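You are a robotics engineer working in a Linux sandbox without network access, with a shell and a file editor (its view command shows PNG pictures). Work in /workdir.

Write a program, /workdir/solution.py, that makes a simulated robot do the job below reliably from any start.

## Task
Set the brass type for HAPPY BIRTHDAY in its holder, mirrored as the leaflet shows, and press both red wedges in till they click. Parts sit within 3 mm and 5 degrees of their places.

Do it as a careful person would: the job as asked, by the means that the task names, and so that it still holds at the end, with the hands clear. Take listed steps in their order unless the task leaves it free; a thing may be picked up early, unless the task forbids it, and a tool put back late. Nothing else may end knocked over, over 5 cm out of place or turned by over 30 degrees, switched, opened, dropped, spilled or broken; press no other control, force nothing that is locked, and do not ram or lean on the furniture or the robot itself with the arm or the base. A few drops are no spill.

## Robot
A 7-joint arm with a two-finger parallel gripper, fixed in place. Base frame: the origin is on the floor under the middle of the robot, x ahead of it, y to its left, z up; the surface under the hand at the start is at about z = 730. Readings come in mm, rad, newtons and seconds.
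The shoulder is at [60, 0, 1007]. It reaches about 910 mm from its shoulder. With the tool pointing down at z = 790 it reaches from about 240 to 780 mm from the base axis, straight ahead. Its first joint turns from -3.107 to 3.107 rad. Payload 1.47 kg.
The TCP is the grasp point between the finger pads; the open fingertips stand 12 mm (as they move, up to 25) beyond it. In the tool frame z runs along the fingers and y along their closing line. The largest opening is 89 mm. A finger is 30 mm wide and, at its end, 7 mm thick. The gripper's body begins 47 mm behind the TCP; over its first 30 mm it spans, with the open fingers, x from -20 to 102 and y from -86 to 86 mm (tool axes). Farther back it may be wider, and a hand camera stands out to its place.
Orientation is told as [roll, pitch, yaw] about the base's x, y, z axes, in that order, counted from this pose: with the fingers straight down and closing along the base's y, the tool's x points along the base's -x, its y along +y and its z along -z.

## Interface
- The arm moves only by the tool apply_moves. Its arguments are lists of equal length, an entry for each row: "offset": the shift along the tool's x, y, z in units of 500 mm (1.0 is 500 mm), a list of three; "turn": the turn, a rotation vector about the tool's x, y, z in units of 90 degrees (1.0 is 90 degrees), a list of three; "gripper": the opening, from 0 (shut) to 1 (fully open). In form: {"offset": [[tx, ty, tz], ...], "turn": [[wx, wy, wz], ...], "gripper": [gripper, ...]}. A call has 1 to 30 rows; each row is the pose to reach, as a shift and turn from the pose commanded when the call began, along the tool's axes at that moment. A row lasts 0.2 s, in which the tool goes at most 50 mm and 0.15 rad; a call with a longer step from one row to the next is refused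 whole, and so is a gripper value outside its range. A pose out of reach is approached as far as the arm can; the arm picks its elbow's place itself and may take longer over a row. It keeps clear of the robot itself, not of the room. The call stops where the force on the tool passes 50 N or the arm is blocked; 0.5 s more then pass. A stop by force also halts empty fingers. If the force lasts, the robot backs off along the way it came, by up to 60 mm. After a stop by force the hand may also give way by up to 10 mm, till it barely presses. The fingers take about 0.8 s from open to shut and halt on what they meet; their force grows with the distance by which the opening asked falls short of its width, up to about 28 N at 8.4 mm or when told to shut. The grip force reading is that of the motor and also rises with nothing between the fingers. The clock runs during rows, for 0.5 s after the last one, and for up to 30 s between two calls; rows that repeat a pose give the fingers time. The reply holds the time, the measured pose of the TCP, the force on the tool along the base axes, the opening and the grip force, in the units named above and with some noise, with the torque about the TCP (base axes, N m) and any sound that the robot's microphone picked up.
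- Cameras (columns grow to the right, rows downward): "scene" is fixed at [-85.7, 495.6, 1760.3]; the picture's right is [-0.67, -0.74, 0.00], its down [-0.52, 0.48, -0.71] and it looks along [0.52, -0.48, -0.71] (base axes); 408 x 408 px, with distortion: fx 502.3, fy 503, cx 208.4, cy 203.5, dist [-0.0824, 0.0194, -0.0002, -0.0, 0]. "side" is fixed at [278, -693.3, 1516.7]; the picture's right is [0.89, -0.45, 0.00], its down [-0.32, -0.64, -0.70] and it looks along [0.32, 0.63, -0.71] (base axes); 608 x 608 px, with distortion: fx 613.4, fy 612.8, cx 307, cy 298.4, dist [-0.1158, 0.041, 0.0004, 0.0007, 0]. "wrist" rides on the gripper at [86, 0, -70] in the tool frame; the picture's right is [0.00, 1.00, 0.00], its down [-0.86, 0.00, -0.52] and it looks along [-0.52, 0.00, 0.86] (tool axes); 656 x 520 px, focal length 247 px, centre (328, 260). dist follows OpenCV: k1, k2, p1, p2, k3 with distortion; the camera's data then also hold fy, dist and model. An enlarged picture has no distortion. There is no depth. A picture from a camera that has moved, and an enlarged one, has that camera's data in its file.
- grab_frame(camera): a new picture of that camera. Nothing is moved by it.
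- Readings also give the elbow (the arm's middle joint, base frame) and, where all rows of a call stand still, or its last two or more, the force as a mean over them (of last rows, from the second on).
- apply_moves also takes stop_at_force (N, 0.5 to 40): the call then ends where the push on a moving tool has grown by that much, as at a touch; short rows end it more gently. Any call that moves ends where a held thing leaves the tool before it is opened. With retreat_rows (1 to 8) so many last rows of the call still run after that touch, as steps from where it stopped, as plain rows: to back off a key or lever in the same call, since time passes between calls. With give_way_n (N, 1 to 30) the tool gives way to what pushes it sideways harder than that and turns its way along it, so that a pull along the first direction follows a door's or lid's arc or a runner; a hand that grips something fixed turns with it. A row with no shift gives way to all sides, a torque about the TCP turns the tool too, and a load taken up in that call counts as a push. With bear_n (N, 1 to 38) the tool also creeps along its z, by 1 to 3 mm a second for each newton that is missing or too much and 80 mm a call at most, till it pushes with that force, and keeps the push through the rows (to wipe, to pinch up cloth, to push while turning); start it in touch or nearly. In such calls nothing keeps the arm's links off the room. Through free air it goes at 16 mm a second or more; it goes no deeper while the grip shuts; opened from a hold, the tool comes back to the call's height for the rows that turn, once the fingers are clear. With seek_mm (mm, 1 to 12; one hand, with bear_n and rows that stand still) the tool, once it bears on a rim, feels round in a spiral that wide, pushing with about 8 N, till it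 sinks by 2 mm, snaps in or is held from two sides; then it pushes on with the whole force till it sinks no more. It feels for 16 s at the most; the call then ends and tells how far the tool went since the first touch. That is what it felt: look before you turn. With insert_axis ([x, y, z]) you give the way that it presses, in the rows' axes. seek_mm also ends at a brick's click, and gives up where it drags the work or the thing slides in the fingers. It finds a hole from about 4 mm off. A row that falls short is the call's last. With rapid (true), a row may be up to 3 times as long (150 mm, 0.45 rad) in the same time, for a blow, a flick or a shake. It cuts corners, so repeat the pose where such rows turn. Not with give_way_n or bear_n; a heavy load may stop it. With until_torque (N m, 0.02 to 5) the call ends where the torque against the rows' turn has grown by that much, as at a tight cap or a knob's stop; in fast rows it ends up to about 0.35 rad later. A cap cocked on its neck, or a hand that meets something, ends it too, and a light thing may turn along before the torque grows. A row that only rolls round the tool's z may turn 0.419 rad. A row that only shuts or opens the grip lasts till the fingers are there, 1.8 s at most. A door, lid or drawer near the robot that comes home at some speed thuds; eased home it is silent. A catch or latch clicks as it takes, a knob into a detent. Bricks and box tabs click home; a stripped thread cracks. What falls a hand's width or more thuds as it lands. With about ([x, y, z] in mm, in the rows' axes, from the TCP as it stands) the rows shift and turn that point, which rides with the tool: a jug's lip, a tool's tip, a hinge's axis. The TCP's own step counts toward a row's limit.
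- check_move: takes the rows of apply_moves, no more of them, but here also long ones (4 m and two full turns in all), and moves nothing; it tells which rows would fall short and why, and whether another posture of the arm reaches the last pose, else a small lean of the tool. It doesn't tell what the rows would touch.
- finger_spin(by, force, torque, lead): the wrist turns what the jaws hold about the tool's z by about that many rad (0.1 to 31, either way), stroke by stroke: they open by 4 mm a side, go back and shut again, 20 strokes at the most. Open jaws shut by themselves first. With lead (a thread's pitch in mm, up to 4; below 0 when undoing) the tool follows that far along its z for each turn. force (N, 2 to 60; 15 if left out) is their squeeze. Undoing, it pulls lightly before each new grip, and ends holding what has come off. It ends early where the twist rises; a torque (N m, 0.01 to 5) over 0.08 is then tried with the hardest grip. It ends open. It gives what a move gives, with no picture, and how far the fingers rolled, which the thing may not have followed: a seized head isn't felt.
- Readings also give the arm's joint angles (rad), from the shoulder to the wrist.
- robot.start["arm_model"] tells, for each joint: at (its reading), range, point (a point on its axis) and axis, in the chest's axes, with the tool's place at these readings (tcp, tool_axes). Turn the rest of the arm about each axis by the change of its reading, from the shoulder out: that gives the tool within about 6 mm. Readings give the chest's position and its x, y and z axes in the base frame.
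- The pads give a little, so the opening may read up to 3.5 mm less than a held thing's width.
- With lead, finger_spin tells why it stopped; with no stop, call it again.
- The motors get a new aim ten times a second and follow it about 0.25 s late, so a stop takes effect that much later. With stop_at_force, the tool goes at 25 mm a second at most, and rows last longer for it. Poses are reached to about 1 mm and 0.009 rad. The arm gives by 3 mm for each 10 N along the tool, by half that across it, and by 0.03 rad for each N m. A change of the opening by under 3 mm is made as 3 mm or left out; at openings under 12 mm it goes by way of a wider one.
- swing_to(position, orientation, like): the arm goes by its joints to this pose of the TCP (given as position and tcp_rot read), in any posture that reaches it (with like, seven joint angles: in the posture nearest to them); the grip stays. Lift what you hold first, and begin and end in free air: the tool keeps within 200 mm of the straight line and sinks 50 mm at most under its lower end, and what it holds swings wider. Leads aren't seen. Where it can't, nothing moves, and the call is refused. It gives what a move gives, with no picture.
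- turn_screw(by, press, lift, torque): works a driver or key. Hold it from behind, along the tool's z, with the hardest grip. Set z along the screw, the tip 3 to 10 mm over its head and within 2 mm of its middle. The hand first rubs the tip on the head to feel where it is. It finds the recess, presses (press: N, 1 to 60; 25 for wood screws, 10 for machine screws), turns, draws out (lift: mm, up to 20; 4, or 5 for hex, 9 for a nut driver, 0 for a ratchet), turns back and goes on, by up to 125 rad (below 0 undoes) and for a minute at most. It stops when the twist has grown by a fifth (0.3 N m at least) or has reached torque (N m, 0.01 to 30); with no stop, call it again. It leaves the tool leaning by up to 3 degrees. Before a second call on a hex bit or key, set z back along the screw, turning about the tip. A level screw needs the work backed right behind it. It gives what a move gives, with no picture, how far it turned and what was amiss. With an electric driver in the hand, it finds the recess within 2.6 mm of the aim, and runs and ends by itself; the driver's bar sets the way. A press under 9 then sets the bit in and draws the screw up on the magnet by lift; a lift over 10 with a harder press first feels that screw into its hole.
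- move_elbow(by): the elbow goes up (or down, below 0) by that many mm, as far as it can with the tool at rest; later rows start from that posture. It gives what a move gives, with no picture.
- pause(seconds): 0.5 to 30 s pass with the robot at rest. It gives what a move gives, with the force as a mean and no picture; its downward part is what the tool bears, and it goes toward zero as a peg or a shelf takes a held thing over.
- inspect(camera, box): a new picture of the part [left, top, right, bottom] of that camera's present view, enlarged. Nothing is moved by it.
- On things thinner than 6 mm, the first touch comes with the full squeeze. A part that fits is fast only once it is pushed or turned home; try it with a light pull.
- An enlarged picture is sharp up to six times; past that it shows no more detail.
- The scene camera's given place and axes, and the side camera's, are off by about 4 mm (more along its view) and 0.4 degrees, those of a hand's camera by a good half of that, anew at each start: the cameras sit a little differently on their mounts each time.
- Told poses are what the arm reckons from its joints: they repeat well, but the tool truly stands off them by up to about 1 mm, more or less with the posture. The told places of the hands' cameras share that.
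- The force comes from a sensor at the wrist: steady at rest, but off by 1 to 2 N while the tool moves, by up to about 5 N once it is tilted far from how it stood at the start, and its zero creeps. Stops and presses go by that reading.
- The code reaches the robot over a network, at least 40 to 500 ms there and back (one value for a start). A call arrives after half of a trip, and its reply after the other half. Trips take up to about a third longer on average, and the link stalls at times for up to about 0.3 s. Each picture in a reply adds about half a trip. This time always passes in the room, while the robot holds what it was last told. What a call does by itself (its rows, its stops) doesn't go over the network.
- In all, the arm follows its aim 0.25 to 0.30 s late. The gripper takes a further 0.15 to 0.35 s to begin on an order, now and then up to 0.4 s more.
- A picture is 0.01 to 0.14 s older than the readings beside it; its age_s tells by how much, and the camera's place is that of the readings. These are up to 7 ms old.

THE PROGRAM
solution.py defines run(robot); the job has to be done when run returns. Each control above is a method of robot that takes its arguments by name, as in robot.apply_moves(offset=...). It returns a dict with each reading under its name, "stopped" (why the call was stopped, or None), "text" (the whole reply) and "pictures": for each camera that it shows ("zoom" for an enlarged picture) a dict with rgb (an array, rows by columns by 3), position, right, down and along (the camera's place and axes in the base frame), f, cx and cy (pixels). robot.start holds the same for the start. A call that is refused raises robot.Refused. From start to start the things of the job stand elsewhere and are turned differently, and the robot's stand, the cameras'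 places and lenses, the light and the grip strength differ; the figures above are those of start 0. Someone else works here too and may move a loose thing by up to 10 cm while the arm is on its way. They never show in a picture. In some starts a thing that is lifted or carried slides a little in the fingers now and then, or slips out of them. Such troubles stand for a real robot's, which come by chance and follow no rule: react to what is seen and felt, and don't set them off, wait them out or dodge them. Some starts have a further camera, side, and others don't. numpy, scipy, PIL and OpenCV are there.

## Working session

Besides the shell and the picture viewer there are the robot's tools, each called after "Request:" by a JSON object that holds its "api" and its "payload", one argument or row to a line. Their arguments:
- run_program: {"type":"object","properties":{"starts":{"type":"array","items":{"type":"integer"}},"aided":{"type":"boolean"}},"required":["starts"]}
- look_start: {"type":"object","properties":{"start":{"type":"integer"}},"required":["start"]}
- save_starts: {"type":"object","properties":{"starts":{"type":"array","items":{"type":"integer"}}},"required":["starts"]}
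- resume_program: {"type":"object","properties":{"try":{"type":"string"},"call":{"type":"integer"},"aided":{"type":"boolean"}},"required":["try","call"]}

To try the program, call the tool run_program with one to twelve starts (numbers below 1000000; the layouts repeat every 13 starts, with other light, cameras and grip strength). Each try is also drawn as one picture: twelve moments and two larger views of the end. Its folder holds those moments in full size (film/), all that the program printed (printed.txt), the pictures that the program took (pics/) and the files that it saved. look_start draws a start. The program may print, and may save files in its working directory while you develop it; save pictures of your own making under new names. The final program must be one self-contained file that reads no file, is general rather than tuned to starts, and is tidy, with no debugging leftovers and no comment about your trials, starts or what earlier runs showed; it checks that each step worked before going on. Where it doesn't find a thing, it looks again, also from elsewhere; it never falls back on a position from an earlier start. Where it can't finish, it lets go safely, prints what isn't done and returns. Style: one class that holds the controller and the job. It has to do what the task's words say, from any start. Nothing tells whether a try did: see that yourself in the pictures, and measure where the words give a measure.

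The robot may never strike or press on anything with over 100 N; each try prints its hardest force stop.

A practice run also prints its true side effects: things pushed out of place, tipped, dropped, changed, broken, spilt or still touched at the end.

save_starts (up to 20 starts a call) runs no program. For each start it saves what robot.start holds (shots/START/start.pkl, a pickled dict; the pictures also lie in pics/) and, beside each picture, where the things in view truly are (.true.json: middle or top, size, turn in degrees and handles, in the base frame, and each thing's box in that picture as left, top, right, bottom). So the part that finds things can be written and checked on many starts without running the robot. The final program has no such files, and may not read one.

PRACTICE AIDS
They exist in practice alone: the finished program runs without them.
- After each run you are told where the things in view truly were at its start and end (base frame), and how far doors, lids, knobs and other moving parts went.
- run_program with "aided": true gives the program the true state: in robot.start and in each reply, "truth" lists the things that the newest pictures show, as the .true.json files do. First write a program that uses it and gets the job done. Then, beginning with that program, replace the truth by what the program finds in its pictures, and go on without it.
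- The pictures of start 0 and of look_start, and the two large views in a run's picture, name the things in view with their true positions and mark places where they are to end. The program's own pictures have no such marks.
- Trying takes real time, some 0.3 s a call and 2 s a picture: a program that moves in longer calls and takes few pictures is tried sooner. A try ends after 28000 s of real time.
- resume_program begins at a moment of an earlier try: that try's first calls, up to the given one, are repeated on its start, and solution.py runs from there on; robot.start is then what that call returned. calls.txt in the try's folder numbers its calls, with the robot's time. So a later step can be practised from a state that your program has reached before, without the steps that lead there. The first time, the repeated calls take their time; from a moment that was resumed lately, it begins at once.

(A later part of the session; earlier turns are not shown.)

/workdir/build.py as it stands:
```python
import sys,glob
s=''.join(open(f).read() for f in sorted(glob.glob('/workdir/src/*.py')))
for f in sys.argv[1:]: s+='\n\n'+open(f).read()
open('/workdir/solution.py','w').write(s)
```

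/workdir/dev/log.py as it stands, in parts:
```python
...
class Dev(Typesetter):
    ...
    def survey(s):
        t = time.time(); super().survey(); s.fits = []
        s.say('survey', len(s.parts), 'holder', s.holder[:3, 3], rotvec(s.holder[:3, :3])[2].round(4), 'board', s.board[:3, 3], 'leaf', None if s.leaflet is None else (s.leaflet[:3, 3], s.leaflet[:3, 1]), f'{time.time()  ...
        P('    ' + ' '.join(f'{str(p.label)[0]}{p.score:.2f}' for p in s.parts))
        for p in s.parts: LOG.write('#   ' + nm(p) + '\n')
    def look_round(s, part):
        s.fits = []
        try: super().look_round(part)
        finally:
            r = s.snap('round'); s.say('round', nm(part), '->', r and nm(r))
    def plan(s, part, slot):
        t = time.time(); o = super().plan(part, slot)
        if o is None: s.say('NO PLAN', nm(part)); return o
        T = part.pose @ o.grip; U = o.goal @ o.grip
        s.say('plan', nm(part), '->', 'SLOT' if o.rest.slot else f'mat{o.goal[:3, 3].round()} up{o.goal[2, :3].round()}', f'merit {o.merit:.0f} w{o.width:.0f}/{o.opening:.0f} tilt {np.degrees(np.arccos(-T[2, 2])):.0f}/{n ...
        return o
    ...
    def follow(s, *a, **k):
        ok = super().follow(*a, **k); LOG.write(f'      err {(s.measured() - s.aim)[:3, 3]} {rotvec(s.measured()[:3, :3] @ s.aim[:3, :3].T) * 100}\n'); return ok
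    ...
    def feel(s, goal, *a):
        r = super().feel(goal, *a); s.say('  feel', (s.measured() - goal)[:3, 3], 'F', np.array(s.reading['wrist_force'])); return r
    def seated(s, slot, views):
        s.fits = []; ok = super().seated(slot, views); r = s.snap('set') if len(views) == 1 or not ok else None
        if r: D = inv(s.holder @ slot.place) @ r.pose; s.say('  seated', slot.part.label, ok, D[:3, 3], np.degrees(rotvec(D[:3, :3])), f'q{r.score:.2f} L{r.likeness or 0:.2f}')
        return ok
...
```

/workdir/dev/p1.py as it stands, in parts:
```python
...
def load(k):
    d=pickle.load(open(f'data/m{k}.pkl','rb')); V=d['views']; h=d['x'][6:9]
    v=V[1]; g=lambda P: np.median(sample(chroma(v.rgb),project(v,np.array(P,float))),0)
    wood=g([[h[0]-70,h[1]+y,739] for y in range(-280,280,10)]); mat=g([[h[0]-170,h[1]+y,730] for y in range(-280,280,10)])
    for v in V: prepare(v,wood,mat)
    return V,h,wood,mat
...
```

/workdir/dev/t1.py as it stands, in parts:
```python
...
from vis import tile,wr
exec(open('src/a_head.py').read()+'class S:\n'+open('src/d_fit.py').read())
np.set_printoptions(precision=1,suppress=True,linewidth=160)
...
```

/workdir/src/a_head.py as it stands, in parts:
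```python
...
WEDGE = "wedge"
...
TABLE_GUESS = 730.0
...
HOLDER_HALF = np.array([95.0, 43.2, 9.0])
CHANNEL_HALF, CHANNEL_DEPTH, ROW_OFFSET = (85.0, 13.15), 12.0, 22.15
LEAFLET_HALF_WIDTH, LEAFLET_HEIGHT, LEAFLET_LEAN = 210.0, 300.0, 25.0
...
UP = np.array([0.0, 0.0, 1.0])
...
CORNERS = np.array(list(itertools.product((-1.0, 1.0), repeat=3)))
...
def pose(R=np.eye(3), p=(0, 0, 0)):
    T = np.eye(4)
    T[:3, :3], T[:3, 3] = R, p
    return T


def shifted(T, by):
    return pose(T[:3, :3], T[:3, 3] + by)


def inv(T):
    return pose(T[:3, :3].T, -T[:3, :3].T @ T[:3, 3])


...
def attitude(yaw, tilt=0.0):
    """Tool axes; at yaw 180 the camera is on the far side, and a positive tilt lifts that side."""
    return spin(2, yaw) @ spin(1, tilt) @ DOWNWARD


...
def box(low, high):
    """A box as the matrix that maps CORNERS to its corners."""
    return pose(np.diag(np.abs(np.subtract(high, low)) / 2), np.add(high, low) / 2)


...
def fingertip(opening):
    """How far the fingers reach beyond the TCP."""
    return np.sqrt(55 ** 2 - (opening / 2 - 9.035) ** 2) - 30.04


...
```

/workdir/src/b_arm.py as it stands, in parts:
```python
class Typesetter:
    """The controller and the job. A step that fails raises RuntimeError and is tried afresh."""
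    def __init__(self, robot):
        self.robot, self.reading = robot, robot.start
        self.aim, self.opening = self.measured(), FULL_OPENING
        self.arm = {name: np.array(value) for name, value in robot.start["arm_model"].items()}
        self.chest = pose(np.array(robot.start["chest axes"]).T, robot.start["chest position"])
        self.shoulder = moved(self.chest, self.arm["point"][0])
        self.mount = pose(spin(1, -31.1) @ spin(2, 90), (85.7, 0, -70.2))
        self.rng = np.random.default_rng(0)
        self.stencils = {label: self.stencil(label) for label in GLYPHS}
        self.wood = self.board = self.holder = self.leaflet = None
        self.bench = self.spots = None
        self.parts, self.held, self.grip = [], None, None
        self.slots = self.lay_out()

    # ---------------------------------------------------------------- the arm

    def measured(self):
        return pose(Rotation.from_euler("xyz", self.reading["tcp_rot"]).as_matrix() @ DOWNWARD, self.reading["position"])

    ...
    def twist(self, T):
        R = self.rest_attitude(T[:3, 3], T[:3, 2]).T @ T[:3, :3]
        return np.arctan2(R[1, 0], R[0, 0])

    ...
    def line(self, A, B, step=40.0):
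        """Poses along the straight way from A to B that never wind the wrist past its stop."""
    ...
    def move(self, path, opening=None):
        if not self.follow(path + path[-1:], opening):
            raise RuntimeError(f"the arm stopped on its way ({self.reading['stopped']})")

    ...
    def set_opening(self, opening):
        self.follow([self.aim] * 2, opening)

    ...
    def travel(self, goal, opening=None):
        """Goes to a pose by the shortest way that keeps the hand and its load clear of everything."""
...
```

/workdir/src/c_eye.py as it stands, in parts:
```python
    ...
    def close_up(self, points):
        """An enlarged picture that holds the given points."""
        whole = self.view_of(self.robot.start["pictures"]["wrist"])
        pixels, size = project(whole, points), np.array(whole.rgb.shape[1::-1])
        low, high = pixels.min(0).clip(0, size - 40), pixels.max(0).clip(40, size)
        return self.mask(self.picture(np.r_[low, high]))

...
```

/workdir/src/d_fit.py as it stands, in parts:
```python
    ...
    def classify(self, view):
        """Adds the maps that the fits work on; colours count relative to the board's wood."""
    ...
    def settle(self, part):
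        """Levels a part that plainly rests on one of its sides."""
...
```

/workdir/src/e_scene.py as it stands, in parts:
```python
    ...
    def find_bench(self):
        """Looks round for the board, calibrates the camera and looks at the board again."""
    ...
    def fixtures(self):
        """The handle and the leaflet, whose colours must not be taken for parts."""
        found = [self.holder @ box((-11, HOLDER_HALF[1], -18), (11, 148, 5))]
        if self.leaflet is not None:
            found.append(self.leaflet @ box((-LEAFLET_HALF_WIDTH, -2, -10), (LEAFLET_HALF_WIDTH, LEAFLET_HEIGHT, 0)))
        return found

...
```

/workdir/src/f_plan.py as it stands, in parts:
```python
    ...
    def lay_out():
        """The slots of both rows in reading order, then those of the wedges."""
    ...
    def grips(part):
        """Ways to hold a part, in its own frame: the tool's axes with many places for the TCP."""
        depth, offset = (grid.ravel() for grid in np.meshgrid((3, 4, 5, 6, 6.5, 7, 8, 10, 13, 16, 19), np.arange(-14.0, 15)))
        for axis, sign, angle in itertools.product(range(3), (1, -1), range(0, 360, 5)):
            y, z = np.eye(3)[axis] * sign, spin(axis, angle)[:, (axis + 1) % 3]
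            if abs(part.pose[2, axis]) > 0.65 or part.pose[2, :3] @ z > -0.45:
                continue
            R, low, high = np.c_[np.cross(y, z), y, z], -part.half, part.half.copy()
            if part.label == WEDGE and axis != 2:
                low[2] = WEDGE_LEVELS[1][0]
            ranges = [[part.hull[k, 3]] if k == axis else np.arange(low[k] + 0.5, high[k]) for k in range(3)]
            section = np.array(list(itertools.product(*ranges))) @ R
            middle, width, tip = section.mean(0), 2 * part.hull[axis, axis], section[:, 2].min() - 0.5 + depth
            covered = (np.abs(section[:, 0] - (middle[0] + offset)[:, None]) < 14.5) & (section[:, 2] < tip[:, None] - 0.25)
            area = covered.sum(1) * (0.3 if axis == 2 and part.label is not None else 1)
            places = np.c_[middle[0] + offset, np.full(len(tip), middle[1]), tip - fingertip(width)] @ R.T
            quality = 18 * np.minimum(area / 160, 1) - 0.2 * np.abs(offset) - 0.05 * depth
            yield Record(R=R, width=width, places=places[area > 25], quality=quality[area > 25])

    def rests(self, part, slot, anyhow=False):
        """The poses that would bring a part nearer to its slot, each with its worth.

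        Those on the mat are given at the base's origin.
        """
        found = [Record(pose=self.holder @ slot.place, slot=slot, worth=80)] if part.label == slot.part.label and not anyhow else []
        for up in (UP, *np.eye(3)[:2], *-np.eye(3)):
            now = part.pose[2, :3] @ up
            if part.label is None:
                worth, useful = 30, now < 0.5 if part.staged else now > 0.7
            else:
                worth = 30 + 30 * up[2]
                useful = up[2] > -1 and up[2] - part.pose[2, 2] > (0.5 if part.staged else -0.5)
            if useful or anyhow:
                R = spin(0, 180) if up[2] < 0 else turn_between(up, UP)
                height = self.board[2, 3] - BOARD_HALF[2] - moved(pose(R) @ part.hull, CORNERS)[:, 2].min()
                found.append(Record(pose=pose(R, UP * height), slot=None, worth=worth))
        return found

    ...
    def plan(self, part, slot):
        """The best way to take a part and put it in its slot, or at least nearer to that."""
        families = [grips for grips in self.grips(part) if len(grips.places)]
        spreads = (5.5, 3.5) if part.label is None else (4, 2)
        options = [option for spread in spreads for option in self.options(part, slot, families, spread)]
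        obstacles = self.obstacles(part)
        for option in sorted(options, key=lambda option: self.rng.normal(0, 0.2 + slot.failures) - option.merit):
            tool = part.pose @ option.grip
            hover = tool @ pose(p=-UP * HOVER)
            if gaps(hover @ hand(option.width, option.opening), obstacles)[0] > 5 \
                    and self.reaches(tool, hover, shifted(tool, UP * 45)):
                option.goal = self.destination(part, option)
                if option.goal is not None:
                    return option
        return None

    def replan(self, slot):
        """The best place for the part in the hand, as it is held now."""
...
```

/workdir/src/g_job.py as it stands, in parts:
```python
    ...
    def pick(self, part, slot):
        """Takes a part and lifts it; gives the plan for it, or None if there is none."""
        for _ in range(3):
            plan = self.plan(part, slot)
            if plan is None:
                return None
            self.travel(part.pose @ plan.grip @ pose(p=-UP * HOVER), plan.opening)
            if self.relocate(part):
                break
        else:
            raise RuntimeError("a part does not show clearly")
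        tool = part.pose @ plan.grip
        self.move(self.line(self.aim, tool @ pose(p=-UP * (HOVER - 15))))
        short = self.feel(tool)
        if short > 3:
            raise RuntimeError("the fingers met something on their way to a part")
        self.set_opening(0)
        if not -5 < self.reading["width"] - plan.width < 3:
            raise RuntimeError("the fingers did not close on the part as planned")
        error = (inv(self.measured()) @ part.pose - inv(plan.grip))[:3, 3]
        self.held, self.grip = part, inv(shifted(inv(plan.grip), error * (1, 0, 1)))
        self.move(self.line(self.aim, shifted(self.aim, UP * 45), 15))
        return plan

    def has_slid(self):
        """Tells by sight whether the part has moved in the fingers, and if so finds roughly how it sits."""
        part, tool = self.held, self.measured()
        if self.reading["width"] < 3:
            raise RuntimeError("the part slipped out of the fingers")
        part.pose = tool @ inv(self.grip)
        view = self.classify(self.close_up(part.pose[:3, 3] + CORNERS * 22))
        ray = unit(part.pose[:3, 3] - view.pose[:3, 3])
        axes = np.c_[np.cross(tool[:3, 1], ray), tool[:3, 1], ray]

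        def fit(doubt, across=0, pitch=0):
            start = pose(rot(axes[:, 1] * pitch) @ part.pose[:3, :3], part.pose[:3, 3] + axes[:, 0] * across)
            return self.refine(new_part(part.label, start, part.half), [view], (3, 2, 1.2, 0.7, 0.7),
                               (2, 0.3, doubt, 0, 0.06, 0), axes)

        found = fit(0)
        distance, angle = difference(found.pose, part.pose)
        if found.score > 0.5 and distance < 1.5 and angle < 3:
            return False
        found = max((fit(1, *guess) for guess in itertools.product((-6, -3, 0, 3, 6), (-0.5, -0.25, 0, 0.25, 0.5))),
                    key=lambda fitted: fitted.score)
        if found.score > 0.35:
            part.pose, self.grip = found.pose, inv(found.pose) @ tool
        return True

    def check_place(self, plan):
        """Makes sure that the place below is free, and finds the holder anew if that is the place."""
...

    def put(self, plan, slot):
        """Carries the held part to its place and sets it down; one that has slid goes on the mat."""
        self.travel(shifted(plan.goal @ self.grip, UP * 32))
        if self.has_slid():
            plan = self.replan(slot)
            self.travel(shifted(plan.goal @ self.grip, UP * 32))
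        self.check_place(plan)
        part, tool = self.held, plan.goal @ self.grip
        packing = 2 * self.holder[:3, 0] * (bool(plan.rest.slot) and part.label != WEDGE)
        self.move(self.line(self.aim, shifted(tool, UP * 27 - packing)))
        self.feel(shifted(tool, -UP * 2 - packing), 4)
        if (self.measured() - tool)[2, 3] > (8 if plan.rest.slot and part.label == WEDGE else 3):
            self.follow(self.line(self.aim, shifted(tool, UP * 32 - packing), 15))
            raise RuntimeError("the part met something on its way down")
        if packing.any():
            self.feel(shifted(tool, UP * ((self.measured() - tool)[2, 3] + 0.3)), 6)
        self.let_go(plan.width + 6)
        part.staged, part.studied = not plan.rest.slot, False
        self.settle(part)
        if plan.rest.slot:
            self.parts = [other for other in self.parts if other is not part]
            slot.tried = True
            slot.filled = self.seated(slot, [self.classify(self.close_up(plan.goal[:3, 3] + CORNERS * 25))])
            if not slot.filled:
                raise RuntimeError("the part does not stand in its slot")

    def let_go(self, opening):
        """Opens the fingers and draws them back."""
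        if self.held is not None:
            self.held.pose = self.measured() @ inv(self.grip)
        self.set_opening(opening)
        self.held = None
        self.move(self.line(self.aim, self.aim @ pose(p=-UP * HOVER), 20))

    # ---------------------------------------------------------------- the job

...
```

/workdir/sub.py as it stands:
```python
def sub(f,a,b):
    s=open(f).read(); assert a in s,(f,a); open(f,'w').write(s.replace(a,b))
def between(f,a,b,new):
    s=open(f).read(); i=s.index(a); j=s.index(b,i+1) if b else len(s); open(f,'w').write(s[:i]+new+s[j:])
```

View /tmp/a.jpg

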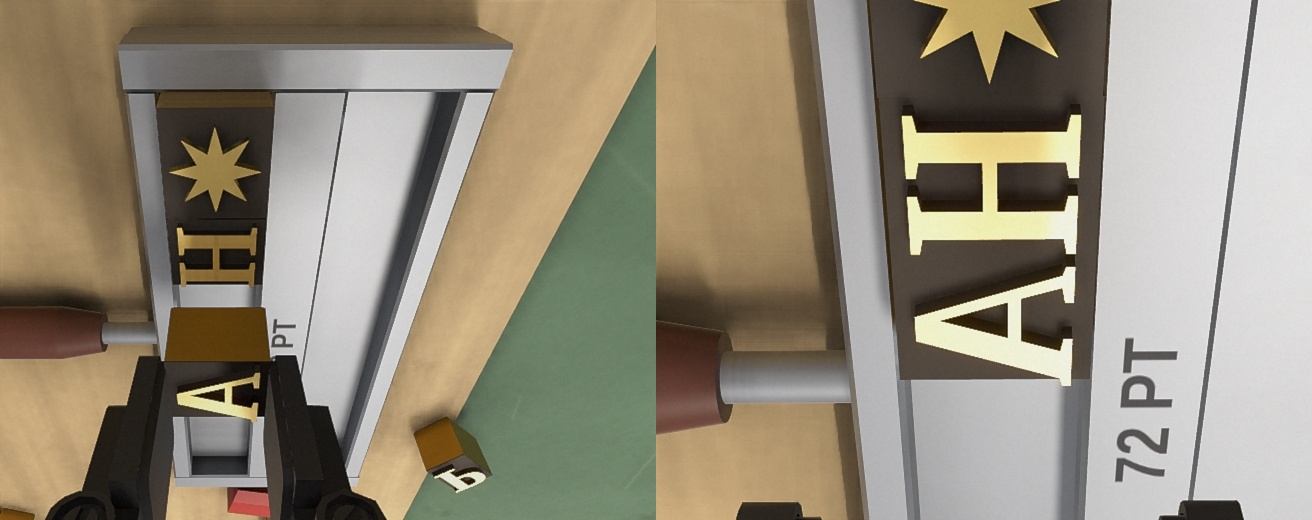

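```bash
cd /workdir && cat > /tmp/e.py <<'EOF'
from sub import *
sub('src/a_head.py',"(85.0, 13.15), 12.0, 22.15","(85.0, 13.15), 10.0, 22.15")
sub('src/e_scene.py',"""        found = [self.holder @ box((-11, HOLDER_HALF[1], -18), (11, 148, 5))]""",
"""        found = [self.holder @ box((-5, HOLDER_HALF[1], -14), (5, 60, -4)), self.holder @ box((-11, 60, -18), (11, 148, 4))]""")
f='src/f_plan.py'
sub(f,"(3, 4, 5, 6, 6.5, 7, 8, 10, 13, 16, 19)","(4, 5, 6, 7, 8, 9, 10, 12, 14, 16, 19)")
sub(f,"places=places[area > 25], quality=quality[area > 25])","places=places[area > 40], quality=quality[area > 40])")
sub('dev/log.py',"np.arccos(-T[2, 2])","np.arccos(min(1, -T[2, 2]))")
EOF
PYTHONPATH=. python /tmp/e.py; python build.py dev/log.py
```

```text
(no output)
```

Request:
{"api": "run_program", "payload": {
  "starts": [9]
}}

```text
start 9: the program ran to its end; ended at 171 s after 119 calls; force stops 0; side effects: ty is still touched; picture: runs/021_start9/film.png
truly, at the start (base frame, mm): star type middle [718.0, -208.0, 751.0], turned 46.0 degrees; letter h type middle [628.0, 327.0, 751.0], turned 171.0 degrees; letter a type middle [561.0, -268.0, 751.0], turned -41.0 degrees; letter p type middle [678.0, -90.0, 751.0], turned 25.0 degrees; letter p type middle [498.0, 124.0, 751.0], turned 48.0 degrees; letter y type middle [620.0, 371.0, 751.0], turned -1.0 degrees; star type middle [510.0, -201.0, 751.0], turned 50.0 degrees; letter b type middle [569.0, 206.0, 751.0], turned 178.0 degrees; letter i type middle [660.0, -166.0, 751.0], turned -25.0 degrees; letter r type middle [510.0, -98.0, 751.0], turned 11.0 degrees; letter t type middle [732.0, 213.0, 751.0], turned -26.0 degrees; letter h type middle [509.0, 58.0, 751.0], turned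 -57.0 degrees; letter d type middle [739.0, 271.0, 751.0], turned -173.0 degrees; letter a type middle [713.0, -136.0, 751.0], turned -146.0 degrees; letter y type middle [585.0, -142.0, 751.0], turned 0.0 degrees; locking wedge middle [657.0, 160.0, 746.0], turned -93.0 degrees
truly, at the end (base frame, mm): star type middle [607.0, -26.0, 759.0], turned 90.0 degrees; letter h type middle [607.0, -2.0, 759.0], turned -90.0 degrees; letter a type middle [607.0, 19.0, 759.0], turned -90.0 degrees; letter p type middle [607.0, 39.0, 759.0], turned -90.0 degrees; letter p type middle [400.0, 21.0, 771.0], turned -40.0 degrees; letter y type middle [620.0, 371.0, 751.0], turned -1.0 degrees; star type middle [510.0, -201.0, 751.0], turned 50.0 degrees; letter b type middle [569.0, 206.0, 751.0], turned 178.0 degrees; letter i type middle [660.0, -166.0, 751.0], turned -25.0 degrees; letter r type middle [510.0, -98.0, 751.0], turned 11.0 degrees; letter t type middle [732.0, 213.0, 751.0], turned -26.0 degrees; letter h type middle [509.0, 58.0, 751.0], turned -57.0 degrees; letter d type middle [739.0, 271.0, 751.0], turned -173.0 degrees; letter a type middle [713.0, -136.0, 751.0], turned -146.0 degrees; letter y type middle [585.0, -142.0, 751.0], turned 0.0 degrees; locking wedge middle [657.0, 160.0, 746.0], turned -93.0 degrees
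            ~~~~~~~~~~~~~~~^^^^^^
  File "solution.py", line 1169, in advance
    return self.put(plan, slot)
           ~~~~~~~~^^^^^^^^^^^^
  File "solution.py", line 1135, in put
    raise RuntimeError("the part met something on its way down")
RuntimeError: the part met something on its way down

####.............
```

```bash
cd /workdir && d=$(ls -d runs/*|tail -1); cut -c1-190 $d/out.txt | grep -v '^  File\|^    [a-z~]' | tail -n +6; tail -28 $d/moves.txt | cut -c1-200
```

```text
[48 49s]   hover d [-0.09 -0.2  -0.13] 0.3deg q0.92 L0.95
[50 53s]   feel [-0.14 -0.    0.16] F [ 0.  -0.1  0.2]
[54 59s]   hold  [-0.21 -0.07 -0.17] -1.1 q0.86 L0.82 w25.2
[55 59s]   holder [584.67  44.7  756.79] [ 0.15 -0.02  0.3 ] m0.94
[57 63s]   feel [0.28 0.18 2.2 ] F [0.5 0.1 0. ]
[58 65s]   feel [-0.23  0.08  0.5 ] F [ 1.4  0.3 -1. ]
[61 68s]   seated * True [ 0.49 -0.3  -0.59] [0.05 1.89 0.01] q0.89 L0.94
[61 68s] plan H [628.5 326.7 749.5] up[-0.  0.  1.] q0.93 L0.98 -> SLOT merit 142 w25/33 tilt 0/0 tw 0.7/-1.6 g[-8.   0.  26.6] 0.4s
[63 73s]   hover d [-0.17  0.27 -0.16] 0.1deg q0.93 L0.89
[65 77s]   feel [-0.6  -0.06  0.4 ] F [ 0.1 -0.2 -0.1]
[69 84s]   hold  [-0.3  -0.01 -0.28] -0.0 q0.89 L0.77 w25.2
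[70 84s]   holder [585.67  43.73 756.69] [-0.04 -0.    0.11] m0.97
[72 89s]   feel [-0.26 -0.    2.42] F [-0.1 -0.2  0.2]
[73 90s]   feel [-0.36  1.4  -0.5 ] F [0. 1. 0.]
[76 93s]   seated H True [ 0.07 -0.28 -0.59] [0.04 0.91 0.07] q0.95 L0.97
[76 93s] plan A [ 561.4 -268.1  749.5] up[ 0. -0.  1.] q0.85 L0.96 -> SLOT merit 144 w25/33 tilt 0/0 tw 0.2/1.6 g[-7.3  0.  26.6] 0.4s
[78 99s]   hover d [-0.4  -0.06 -0.03] 0.1deg q0.93 L0.89
[80 103s]   feel [-0.17  0.52  0.16] F [ 0.  -0.3 -0.3]
[84 109s]   hold  [-0.18  0.01 -0.14] -0.8 q0.90 L0.70 w25.2
[85 109s]   holder [585.17  45.52 756.84] [ 0.37 -0.16 -0.09] m0.88
[87 113s]   feel [ 0.19 -0.48  2.56] F [-0.1 -0.4  0.2]
[88 114s]   feel [-0.21 -0.18 -0.2 ] F [-0.3 -0.1 -0.5]
[91 117s]   seated A True [-0.55 -0.36 -0.47] [ 0.35 -1.04  0.23] q0.94 L0.84
[91 117s] plan P [678.3 -90.2 749.5] up[-0.  0.  1.] q0.89 L0.97 -> SLOT merit 142 w25/33 tilt 0/0 tw -0.6/1.7 g[-8.1  0.  26.6] 0.4s
[93 123s]   hover d [-0.14 -0.32  0.03] 0.2deg q0.90 L0.84
[95 127s]   feel [-0.14 -0.19  0.1 ] F [-0.1 -0.2  0. ]
[99 135s]   hold  [ 0.16 -0.03  0.13] -0.5 q0.90 L0.76 w25.2
[100 135s]   holder [584.78  44.92 756.85] [ 0.31 -0.12  0.11] m0.87
[102 140s]   feel [ 0.17 -0.04  2.7 ] F [-0.2 -0.3  0.3]
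[103 141s]   feel [ 0.47 -0.24 -0.5 ] F [0.1 0.7 0. ]
[106 144s]   seated P True [-0.17  0.5  -0.52] [-0.06 -0.85  0.43] q0.92 L0.86
[106 144s] plan P [498.2 123.8 749.5] up[-0.  0.  1.] q0.91 L0.97 -> SLOT merit 142 w25/33 tilt 0/0 tw -0.6/1.7 g[-8.1  0.  26.6] 0.4s
[108 150s]   hover d [-0.21  0.14 -0.04] 0.1deg q0.92 L0.94
[110 154s]   feel [ 0.01 -0.6   0.36] F [0.  0.1 0.2]
[114 162s]   hold SLID [0.69 0.03 0.54] -3.4 q0.78 L0.74 w25.2
[114 162s]   hold SLID [-0.36 -0.03  2.27] -1.2 q0.88 L0.79 w25.2
[118 170s]   feel [-0.02 -0.2   5.7 ] F [-0.2  0.1  0.5]
[119 171s] TROUBLE RuntimeError('the part met something on its way down')
Traceback (most recent call last):
RuntimeError: the part met something on its way down
[119 171s] end
# plan P [498.2 123.8 749.5] up[-0.  0.  1.] q0.91 L0.97 -> SLOT merit 142 w25/33 tilt 0/0 tw -0.6/1.7 g[-8.1  0.  26.6] 0.4s
107 149.8 apply_moves rows=22 {} p=[492.5 117.5 830.9] F=[-0.1 -0.6  0. ] w=33.6 q=[-0.67  0.23  0.94  2.3  -0.28  0.72 -0.36]  
      err [-0.19 -0.24 -0.17] [ 0.01 -0.28  0.32]
#   hover d [-0.21  0.14 -0.04] 0.1deg q0.92 L0.94
109 151.3 apply_moves rows=2 {} p=[492.3 118.3 815.9] F=[-0.1 -0.2  0. ] w=33.6 q=[-0.63  0.28  0.9   2.31 -0.34  0.69 -0.32]  
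      err [-0.21  0.36 -0.14] [ 0.23 -0.2   0.23]
110 154.2 apply_moves rows=6 {'stop_at_force': 8.0} p=[492.5 117.3 776.4] F=[0.  0.1 0.2] w=33.6 q=[-0.54  0.38  0.79  2.31 -0.48  0.61 -0.22]  
      err [ 0.01 -0.6   0.36] [ 0.1  -0.34  0.23]
#   feel [ 0.01 -0.6   0.36] F [0.  0.1 0.2]
111 155.8 apply_moves rows=2 {} p=[492.3 117.  776.1] F=[ 0.1 -0.6  0.1] w=25.2 q=[-0.54  0.39  0.78  2.31 -0.48  0.61 -0.21]  
      err [-0.19 -0.9   0.06] [-0.2  -0.07  0.23]
112 157.3 apply_moves rows=4 {} p=[492.3 118.  821.2] F=[-0.2 -0.2 -1.2] w=25.2 q=[-0.62  0.26  0.9   2.3  -0.32  0.7  -0.33]  
      err [-0.19  0.1   0.16] [-0.2  -0.07  0.23]
113 162.5 apply_moves rows=22 {} p=[607.1  66.1 815.8] F=[-0.2  0.1 -0.9] w=25.2 q=[-0.2   0.48  0.35  1.89 -0.23  0.81  1.84]  
      err [ 0.19 -0.36  0.05] [-0.2  -0.    0.01]
#   hold SLID [0.69 0.03 0.54] -3.4 q0.78 L0.74 w25.2
#   hold SLID [-0.36 -0.03  2.27] -1.2 q0.88 L0.79 w25.2
115 166.0 apply_moves rows=11 {} p=[392.9  26.4 801.3] F=[-0.2 -0.3 -0.9] w=25.2 q=[-0.35 -0.14  0.46  2.74  0.09  0.51  0.72]  
      err [-0.02  0.5   0.1 ] [-0.13 -0.16  0.15]
117 167.5 apply_moves rows=2 {} p=[392.6  25.5 796.3] F=[-0.1  0.3 -1.1] w=25.2 q=[-0.36 -0.12  0.46  2.75  0.08  0.49  0.73]  
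      err [-0.32 -0.4   0.1 ] [-0.13 -0.16  0.15]
118 169.6 apply_moves rows=6 {'stop_at_force': 4} p=[392.9  25.7 772.9] F=[-0.2  0.1  0.5] w=25.2 q=[-0.38 -0.03  0.47  2.75 -0.01  0.4   0.8 ] stopped in row 4: the force on the tool changed by as mu
      err [0. 0. 0.] [0. 0. 0.]
#   feel [-0.02 -0.2   5.7 ] F [-0.2  0.1  0.5]
119 170.7 apply_moves rows=2 {} p=[392.7  26.2 801.5] F=[-0.1  0.  -1. ] w=25.2 q=[-0.35 -0.14  0.46  2.74  0.09  0.51  0.72]  
      err [-0.22  0.3   0.3 ] [-0.29 -0.03  0.15]
# TROUBLE RuntimeError('the part met something on its way down')
# end
```

View /workdir/runs/021_start9/sheet0.jpg

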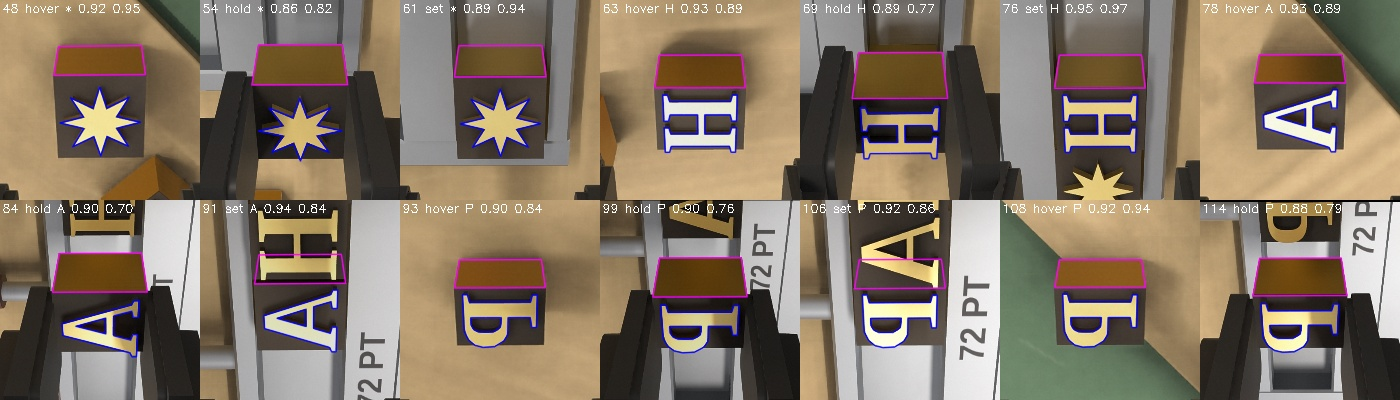

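```bash
cd /workdir && d=runs/021_start9; ls $d/pics | tail -12; tail -25 $d/calls.txt | cut -c1-100; python - <<'EOF'
import cv2,glob,numpy as np,json
d='/workdir/runs/021_start9/pics/'
fs=sorted(glob.glob(d+'*_zoom.png'))[-7:]
out=[]
for f in fs:
    j=json.load(open(f[:-3]+'json')); im=cv2.imread(f)
    F=j.get('f') or j.get('fx'); cx,cy=j['cx'],j['cy']
    s=1400/F
    M=np.array([[s,0,250-s*cx],[0,s,50-s*cy]])
    o=cv2.warpAffine(im,M,(500,420)); cv2.putText(o,f[-12:-9],(5,20),0,.6,(255,255,255)); out.append(o)
    for y in range(0,420,50): cv2.line(o,(0,y),(500,y),(0,255,0),1)
print(fs)
cv2.imwrite('/tmp/a.jpg',np.vstack([np.hstack(out[1:4]),np.hstack(out[4:7])]))
EOF
```

```text
119_zoom.json
119_zoom.png
120_zoom.json
120_zoom.png
127_zoom.json
127_zoom.png
129_zoom.json
129_zoom.png
137_zoom.json
137_zoom.png
139_zoom.json
139_zoom.png
95 127.2 s apply_moves
96 129.0 s apply_moves
97 130.6 s apply_moves
98 135.2 s apply_moves
99 135.4 s inspect
100 135.7 s inspect
101 137.0 s apply_moves
102 139.6 s apply_moves
103 140.7 s apply_moves
104 142.3 s apply_moves
105 143.9 s apply_moves
106 144.1 s inspect
107 149.8 s apply_moves
108 150.0 s inspect
109 151.3 s apply_moves
110 154.2 s apply_moves
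111 155.8 s apply_moves
112 157.3 s apply_moves
113 162.5 s apply_moves
114 162.7 s inspect
115 166.0 s apply_moves
116 166.2 s inspect
117 167.5 s apply_moves
118 169.6 s apply_moves
119 170.7 s apply_moves
['/workdir/runs/021_start9/pics/111_zoom.png', '/workdir/runs/021_start9/pics/119_zoom.png', '/workdir/runs/021_start9/pics/120_zoom.png', '/workdir/runs/021_start9/pics/127_zoom.png', '/workdir/runs/021_start9/pics/129_zoom.png', '/workdir/runs/021_start9/pics/137_zoom.png', '/workdir/runs/021_start9/pics/139_zoom.png']
```

View /tmp/a.jpg

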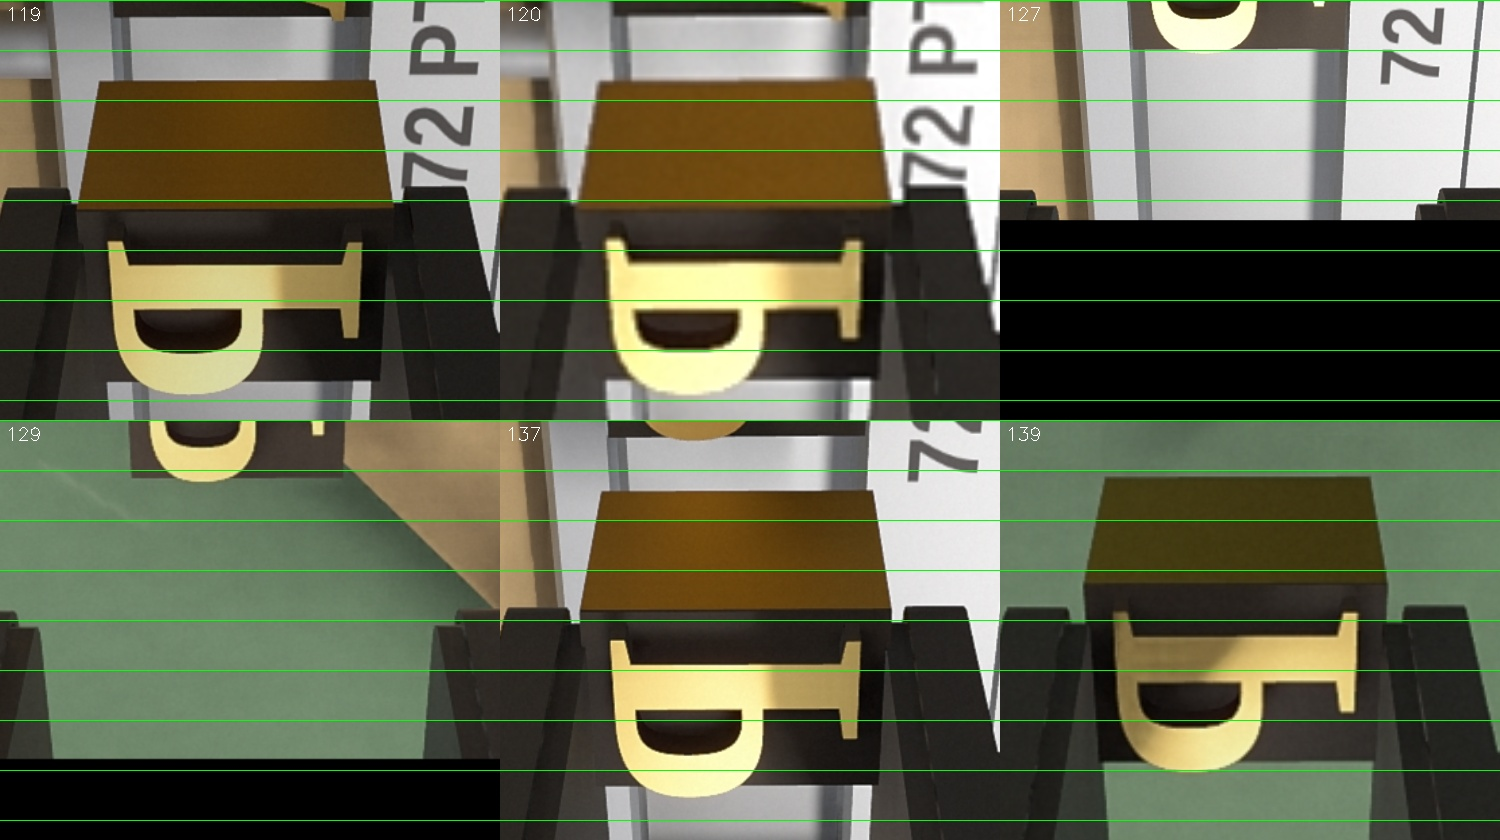

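```bash
cd /workdir && cat > /tmp/e.py <<'EOF'
from sub import *
f='src/g_job.py'
between(f,"    def put(self, plan, slot):","    def let_go(",'''    def lower(self, plan):
        """Lowers the held part until it stands, and pushes type up to its neighbour; tells whether it got down."""
        tool, slot = plan.goal @ self.grip, plan.rest.slot
        along = self.holder[:3, 0] * (slot is not None and slot.part.label != WEDGE)
        self.move(self.line(self.aim, shifted(tool, UP * 27 - 5 * along)))
        self.feel(shifted(tool, -UP * 3 - 5 * along), 4)
        height = (self.measured() - tool)[2, 3]
        if height > (6 if along.any() else 9):
            self.follow(self.line(self.aim, shifted(self.aim, UP * (32 - height)), 15))
            return False
        if along.any():
            self.feel(shifted(tool, UP * (height + 0.3) + 1.5 * along), 5)
        return True

    def put(self, plan, slot):
        """Carries the held part to its place and sets it down."""
        part = self.held
        for _ in range(5):
            self.travel(shifted(plan.goal @ self.grip, UP * 32))
            if self.has_slid() and plan.rest.slot:
                plan = self.replan(slot)
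                if not plan.rest.slot:
                    continue
            self.check_place(plan)
            if self.lower(plan):
                break
        else:
            raise RuntimeError("the part met something on its way down")
        self.let_go(plan.width + 6)
        part.staged, part.studied = not plan.rest.slot, False
        self.settle(part)
        if plan.rest.slot:
            self.parts = [other for other in self.parts if other is not part]
            slot.tried = True
            slot.filled = self.seated(slot, [self.classify(self.close_up(plan.goal[:3, 3] + CORNERS * 25))])
            if not slot.filled:
                raise RuntimeError("the part does not stand in its slot")

''')
sub(f,"distance < 1.5 and angle < 3:","distance < 1.2 and angle < 3:")
sub('src/f_plan.py',"if part.label == slot.part.label and not anyhow else []","if part.label == slot.part.label else []")
EOF
PYTHONPATH=. python /tmp/e.py; python build.py dev/log.py
```

```text
(no output)
```

Request:
{"api": "run_program", "payload": {
  "starts": [9]
}}

```text
start 9: the program ran to its end; ended at 80 s after 68 calls; force stops 0; side effects: none; picture: runs/022_start9/film.png
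truly, at the start (base frame, mm): star type middle [718.0, -208.0, 751.0], turned 46.0 degrees; letter h type middle [628.0, 327.0, 751.0], turned 171.0 degrees; letter a type middle [561.0, -268.0, 751.0], turned -41.0 degrees; letter p type middle [678.0, -90.0, 751.0], turned 25.0 degrees; letter p type middle [498.0, 124.0, 751.0], turned 48.0 degrees; letter y type middle [620.0, 371.0, 751.0], turned -1.0 degrees; star type middle [510.0, -201.0, 751.0], turned 50.0 degrees; letter b type middle [569.0, 206.0, 751.0], turned 178.0 degrees; letter i type middle [660.0, -166.0, 751.0], turned -25.0 degrees; letter r type middle [510.0, -98.0, 751.0], turned 11.0 degrees; letter t type middle [732.0, 213.0, 751.0], turned -26.0 degrees; letter h type middle [509.0, 58.0, 751.0], turned -57.0 degrees; letter d type middle [739.0, 271.0, 751.0], turned -173.0 degrees; letter a type middle [713.0, -136.0, 751.0], turned -146.0 degrees; letter y type middle [585.0, -142.0, 751.0], turned 0.0 degrees; locking wedge middle [657.0, 160.0, 746.0], turned -93.0 degrees
truly, at the end (base frame, mm): star type middle [607.0, -26.0, 759.0], turned -90.0 degrees; letter h type middle [628.0, 327.0, 751.0], turned 171.0 degrees; letter a type middle [561.0, -268.0, 751.0], turned -41.0 degrees; letter p type middle [678.0, -90.0, 751.0], turned 25.0 degrees; letter p type middle [498.0, 124.0, 751.0], turned 48.0 degrees; letter y type middle [620.0, 371.0, 751.0], turned -1.0 degrees; star type middle [510.0, -201.0, 751.0], turned 50.0 degrees; letter b type middle [569.0, 206.0, 751.0], turned 178.0 degrees; letter i type middle [660.0, -166.0, 751.0], turned -25.0 degrees; letter r type middle [510.0, -98.0, 751.0], turned 11.0 degrees; letter t type middle [732.0, 213.0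, 751.0], turned -26.0 degrees; letter h type middle [589.0, 12.0, 770.0], turned -85.0 degrees; letter d type middle [739.0, 271.0, 751.0], turned -173.0 degrees; letter a type middle [713.0, -136.0, 751.0], turned -146.0 degrees; letter y type middle [585.0, -142.0, 751.0], turned 0.0 degrees; locking wedge middle [657.0, 160.0, 746.0], turned -93.0 degrees
g)
           ~~~~~~~~~^^^^^^^^^^^^^^^^^^^^
  File "solution.py", line 328, in move
    raise RuntimeError(f"the arm stopped on its way ({self.reading['stopped']})")
RuntimeError: the arm stopped on its way (stopped in row 6: the held thing left the tool; the commanded pose is now the measured one)

#................
```

```bash
cd /workdir && d=$(ls -d runs/*|tail -1); cut -c1-190 $d/out.txt | grep -v '^  File\|^    [a-z~ ]' | tail -n +6; tail -12 $d/moves.txt | cut -c1-260
```

```text
[48 46s]   hover d [-0.29  0.05 -0.13] 0.2deg q0.91 L0.95
[50 50s]   feel [-0.27 -0.01 -0.39] F [ 0.  -0.1  0. ]
[54 59s]   hold  [-0.16 -0.03 -0.13] -0.8 q0.86 L0.84 w25.2
[55 59s]   holder [584.68  44.71 756.99] [ 0.38 -0.05 -0.06] m0.88
[57 63s]   feel [ 0.41 -0.37  3.25] F [ 0.6 -0.1 -0.1]
[58 65s]   feel [-0.08  1.33  0.  ] F [ 0.4  2.4 -0.3]
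[61 68s]   seated * True [-0.06 -0.05 -0.65] [-0.03 -1.81 -0.04] q0.89 L0.94
[61 68s] plan H [509.   57.6 749.7] up[-0. -0.  1.] q0.91 L0.98 -> SLOT merit 144 w25/33 tilt 0/0 tw 1.1/1.6 g[-7.   0.  26.6] 0.3s
[63 70s]   hover d [-0.17  0.32 -0.11] 0.0deg q0.95 L0.94
[65 75s]   feel [ 0.01  0.58 -0.1 ] F [-0.4 -0.2  0.1]
   ! 68 stopped in row 6: the held thing left the tool; the commande {} [ 0.  -0.1  0. ]
[68 80s] TROUBLE RuntimeError('the arm stopped on its way (stopped in row 6: the held thing left the tool; the commanded pose is now the measured one)')
Traceback (most recent call last):
RuntimeError: the arm stopped on its way (stopped in row 6: the held thing left the tool; the commanded pose is now the measured one)
[68 80s] end
      err [-0.41  0.5  -0.4 ] [-0.1  -0.32  0.15]
65 75.2 apply_moves rows=7 {'stop_at_force': 8.0} p=[505.1  64.3 776. ] F=[-0.4 -0.2  0.1] w=33.6 q=[-0.38  0.31  0.51  2.32 -0.28  0.56  1.34]  
      err [ 0.01  0.58 -0.1 ] [-0.1  -0.32  0.25]
#   feel [ 0.01  0.58 -0.1 ] F [-0.4 -0.2  0.1]
66 76.7 apply_moves rows=2 {} p=[505.   64.3 776.1] F=[ 0.1 -0.2  0.6] w=25.2 q=[-0.38  0.31  0.51  2.32 -0.28  0.56  1.34]  
      err [-0.09  0.58 -0.  ] [-0.1  -0.32  0.05]
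67 78.3 apply_moves rows=4 {} p=[504.8  64.  820.9] F=[-0.1 -0.2 -0.9] w=25.2 q=[-0.41  0.19  0.56  2.31 -0.16  0.68  1.25]  
      err [-0.29  0.28 -0.2 ] [-0.1  -0.32  0.05]
68 80.3 apply_moves rows=6 {} p=[606.4   4.7 815.9] F=[ 0.  -0.1  0. ] w=0.0 q=[-0.31  0.47  0.35  1.91 -0.22  0.81  1.74] stopped in row 6: the held thing left the tool; the commanded pose is now the measured one 
      err [0. 0. 0.] [0. 0. 0.]
# TROUBLE RuntimeError('the arm stopped on its way (stopped in row 6: the held thing left the tool; the commanded pose is now the measured one)')
# end
```

View /workdir/runs/022_start9/film.png

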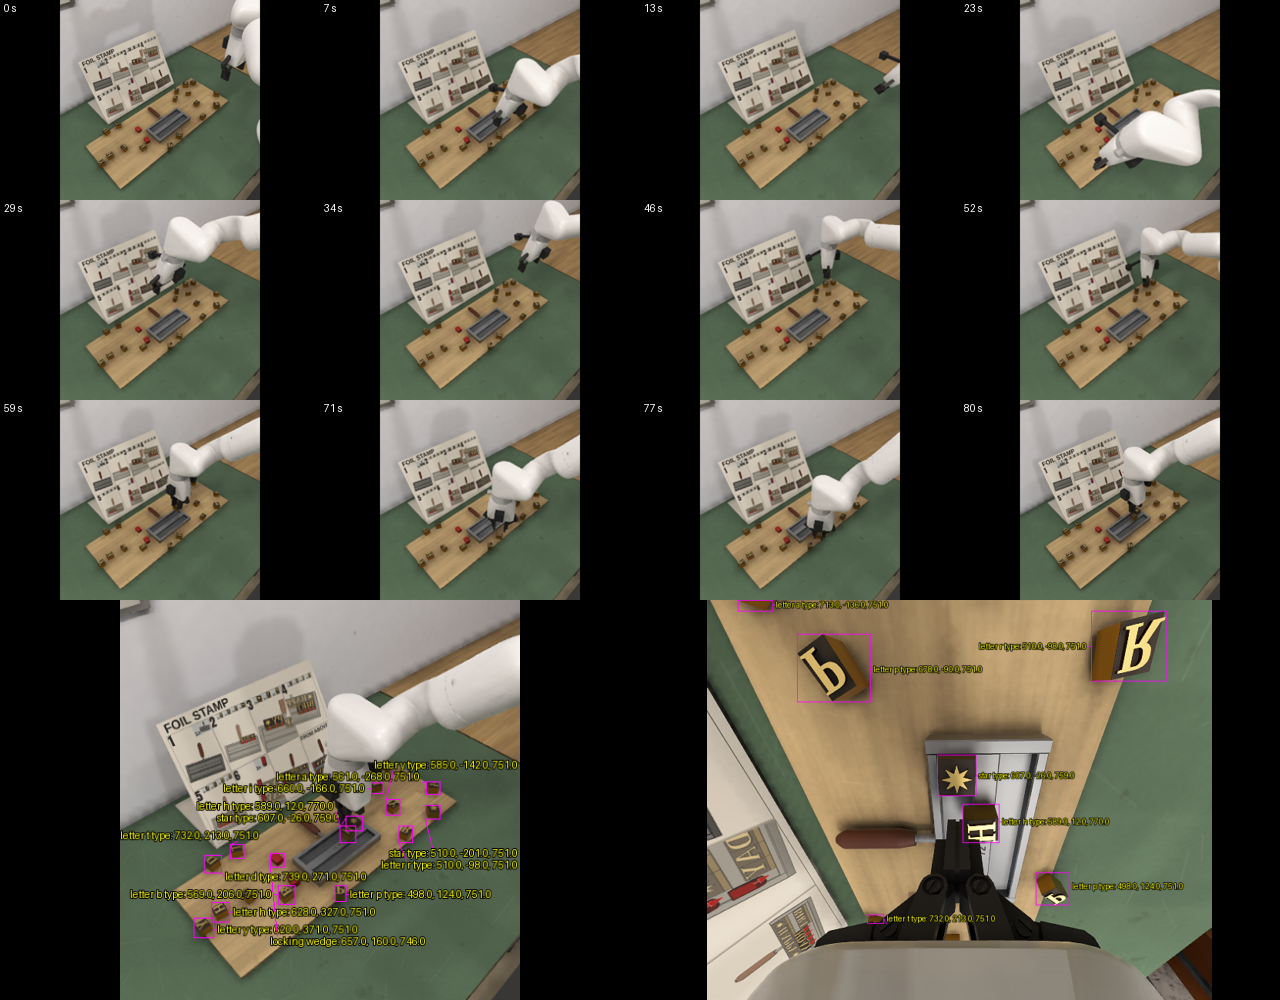

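```bash
cd /workdir && cat > /tmp/e.py <<'EOF'
from sub import *
f='src/g_job.py'
between(f,"        short = self.feel(tool)\n","        error = (inv(","""        arrived = self.feel(tool) < 3
        if arrived:
            self.set_opening(0)
        if not (arrived and -5 < self.reading["width"] - plan.width < 3):
            self.let_go(plan.opening)
            raise RuntimeError("the fingers did not get hold of a part as planned")
""")
between(f,"    # ---------------------------------------------------------------- the job",None,'''    def empty_hand(self):
        """Sets down whatever the fingers still hold, on the mat if there is a way there."""
        if self.held is None or self.reading["width"] < 3:
            self.held = None
            return
        try:
            plan = self.replan(None)
            self.travel(shifted(plan.goal @ self.grip, UP * 32))
        except (RuntimeError, self.robot.Refused) as trouble:
            print(f"The part is set down where it is: {trouble}.")
        self.feel(shifted(self.aim, UP * (TABLE_GUESS - self.aim[2, 3])), 4)
        self.let_go(self.reading["width"] + 6)

    # ---------------------------------------------------------------- the job

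    def advance(self, slot):
        """Does the next thing that brings the right part nearer to a slot."""
        label = slot.part.label
        known = sorted((part for part in self.parts if part.label == label), key=lambda part: (not part.staged, -part.pose[2, 2]))
        unread = sorted((part for part in self.parts if part.label is None and label != WEDGE),
                        key=lambda part: np.abs(np.sort(part.half) - np.sort(slot.part.half)).sum())
        for part in known + [part for part in unread if not part.studied] + unread:
            if part.label is None and not part.studied:
                return self.look_round(part)
            plan = self.pick(part, slot)
            if plan is not None:
                return self.put(plan, slot)
        raise RuntimeError(f"no {label} is to be had")

    def press(self, slot):
        """Presses a wedge home with the shut fingers, which keep to the side away from the type."""
        home = self.holder @ slot.place
        tools = [home @ pose(attitude(yaw), (-2.5, 0, slot.part.half[2] + fingertip(0))) for yaw in (90, 270)]
        tool = min(tools, key=lambda T: abs(self.twist(T)))
        self.travel(shifted(tool, UP * 25), 0)
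        self.feel(shifted(tool, -UP * 2), 3)
        for force in (10, 20, 30, 38):
            self.follow([self.aim] * 8, bear_n=force)
            print(force, self.reading["text"], (self.measured() - tool)[:3, 3])
        self.move(self.line(self.aim, shifted(tool, UP * 40), 15))
        slot.locked = True

    def attempt(self):
        """Takes stock and does all that is left to do."""
        self.empty_hand()
        if self.spots is None:
            self.find_bench()
        self.survey()
        for slot in self.slots:
            self.current = slot
            for _ in range(12):
                if not slot.filled:
                    self.advance(slot)
            if not slot.filled:
                raise RuntimeError(f"the {slot.part.label} does not get to its slot")
            if slot.part.label == WEDGE and not slot.locked:
                self.press(slot)

    def work(self):
        while self.current.failures < 6:
            try:
                return self.attempt()
            except (RuntimeError, self.robot.Refused) as trouble:
                print(f"Starting afresh: {trouble}.")
                self.current.failures += 1


def run(robot):
    Typesetter(robot).work()
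''')
sub('src/b_arm.py',"        self.slots = self.lay_out()\n","        self.slots = self.lay_out()\n        self.current = self.slots[0]\n")
sub('src/f_plan.py',"if part.label == slot.part.label else []","if slot and part.label == slot.part.label else []")
sub('src/f_plan.py',"0.2 + slot.failures)","0.2 + 0.5 * slot.failures ** 2)")
EOF
PYTHONPATH=. python /tmp/e.py; python build.py dev/log.py
cat > o.sh <<'EOF'
#!/bin/bash
# usage: o.sh [run-dir-pattern] [tail-from]
d=$(ls -d /workdir/runs/*$1*|tail -1); echo $d; cut -c1-${W:-175} $d/out.txt | grep -v '^  File\|^    [a-z~ ]*[~^]' 
EOF
chmod +x o.sh
```

```text
(no output)
```

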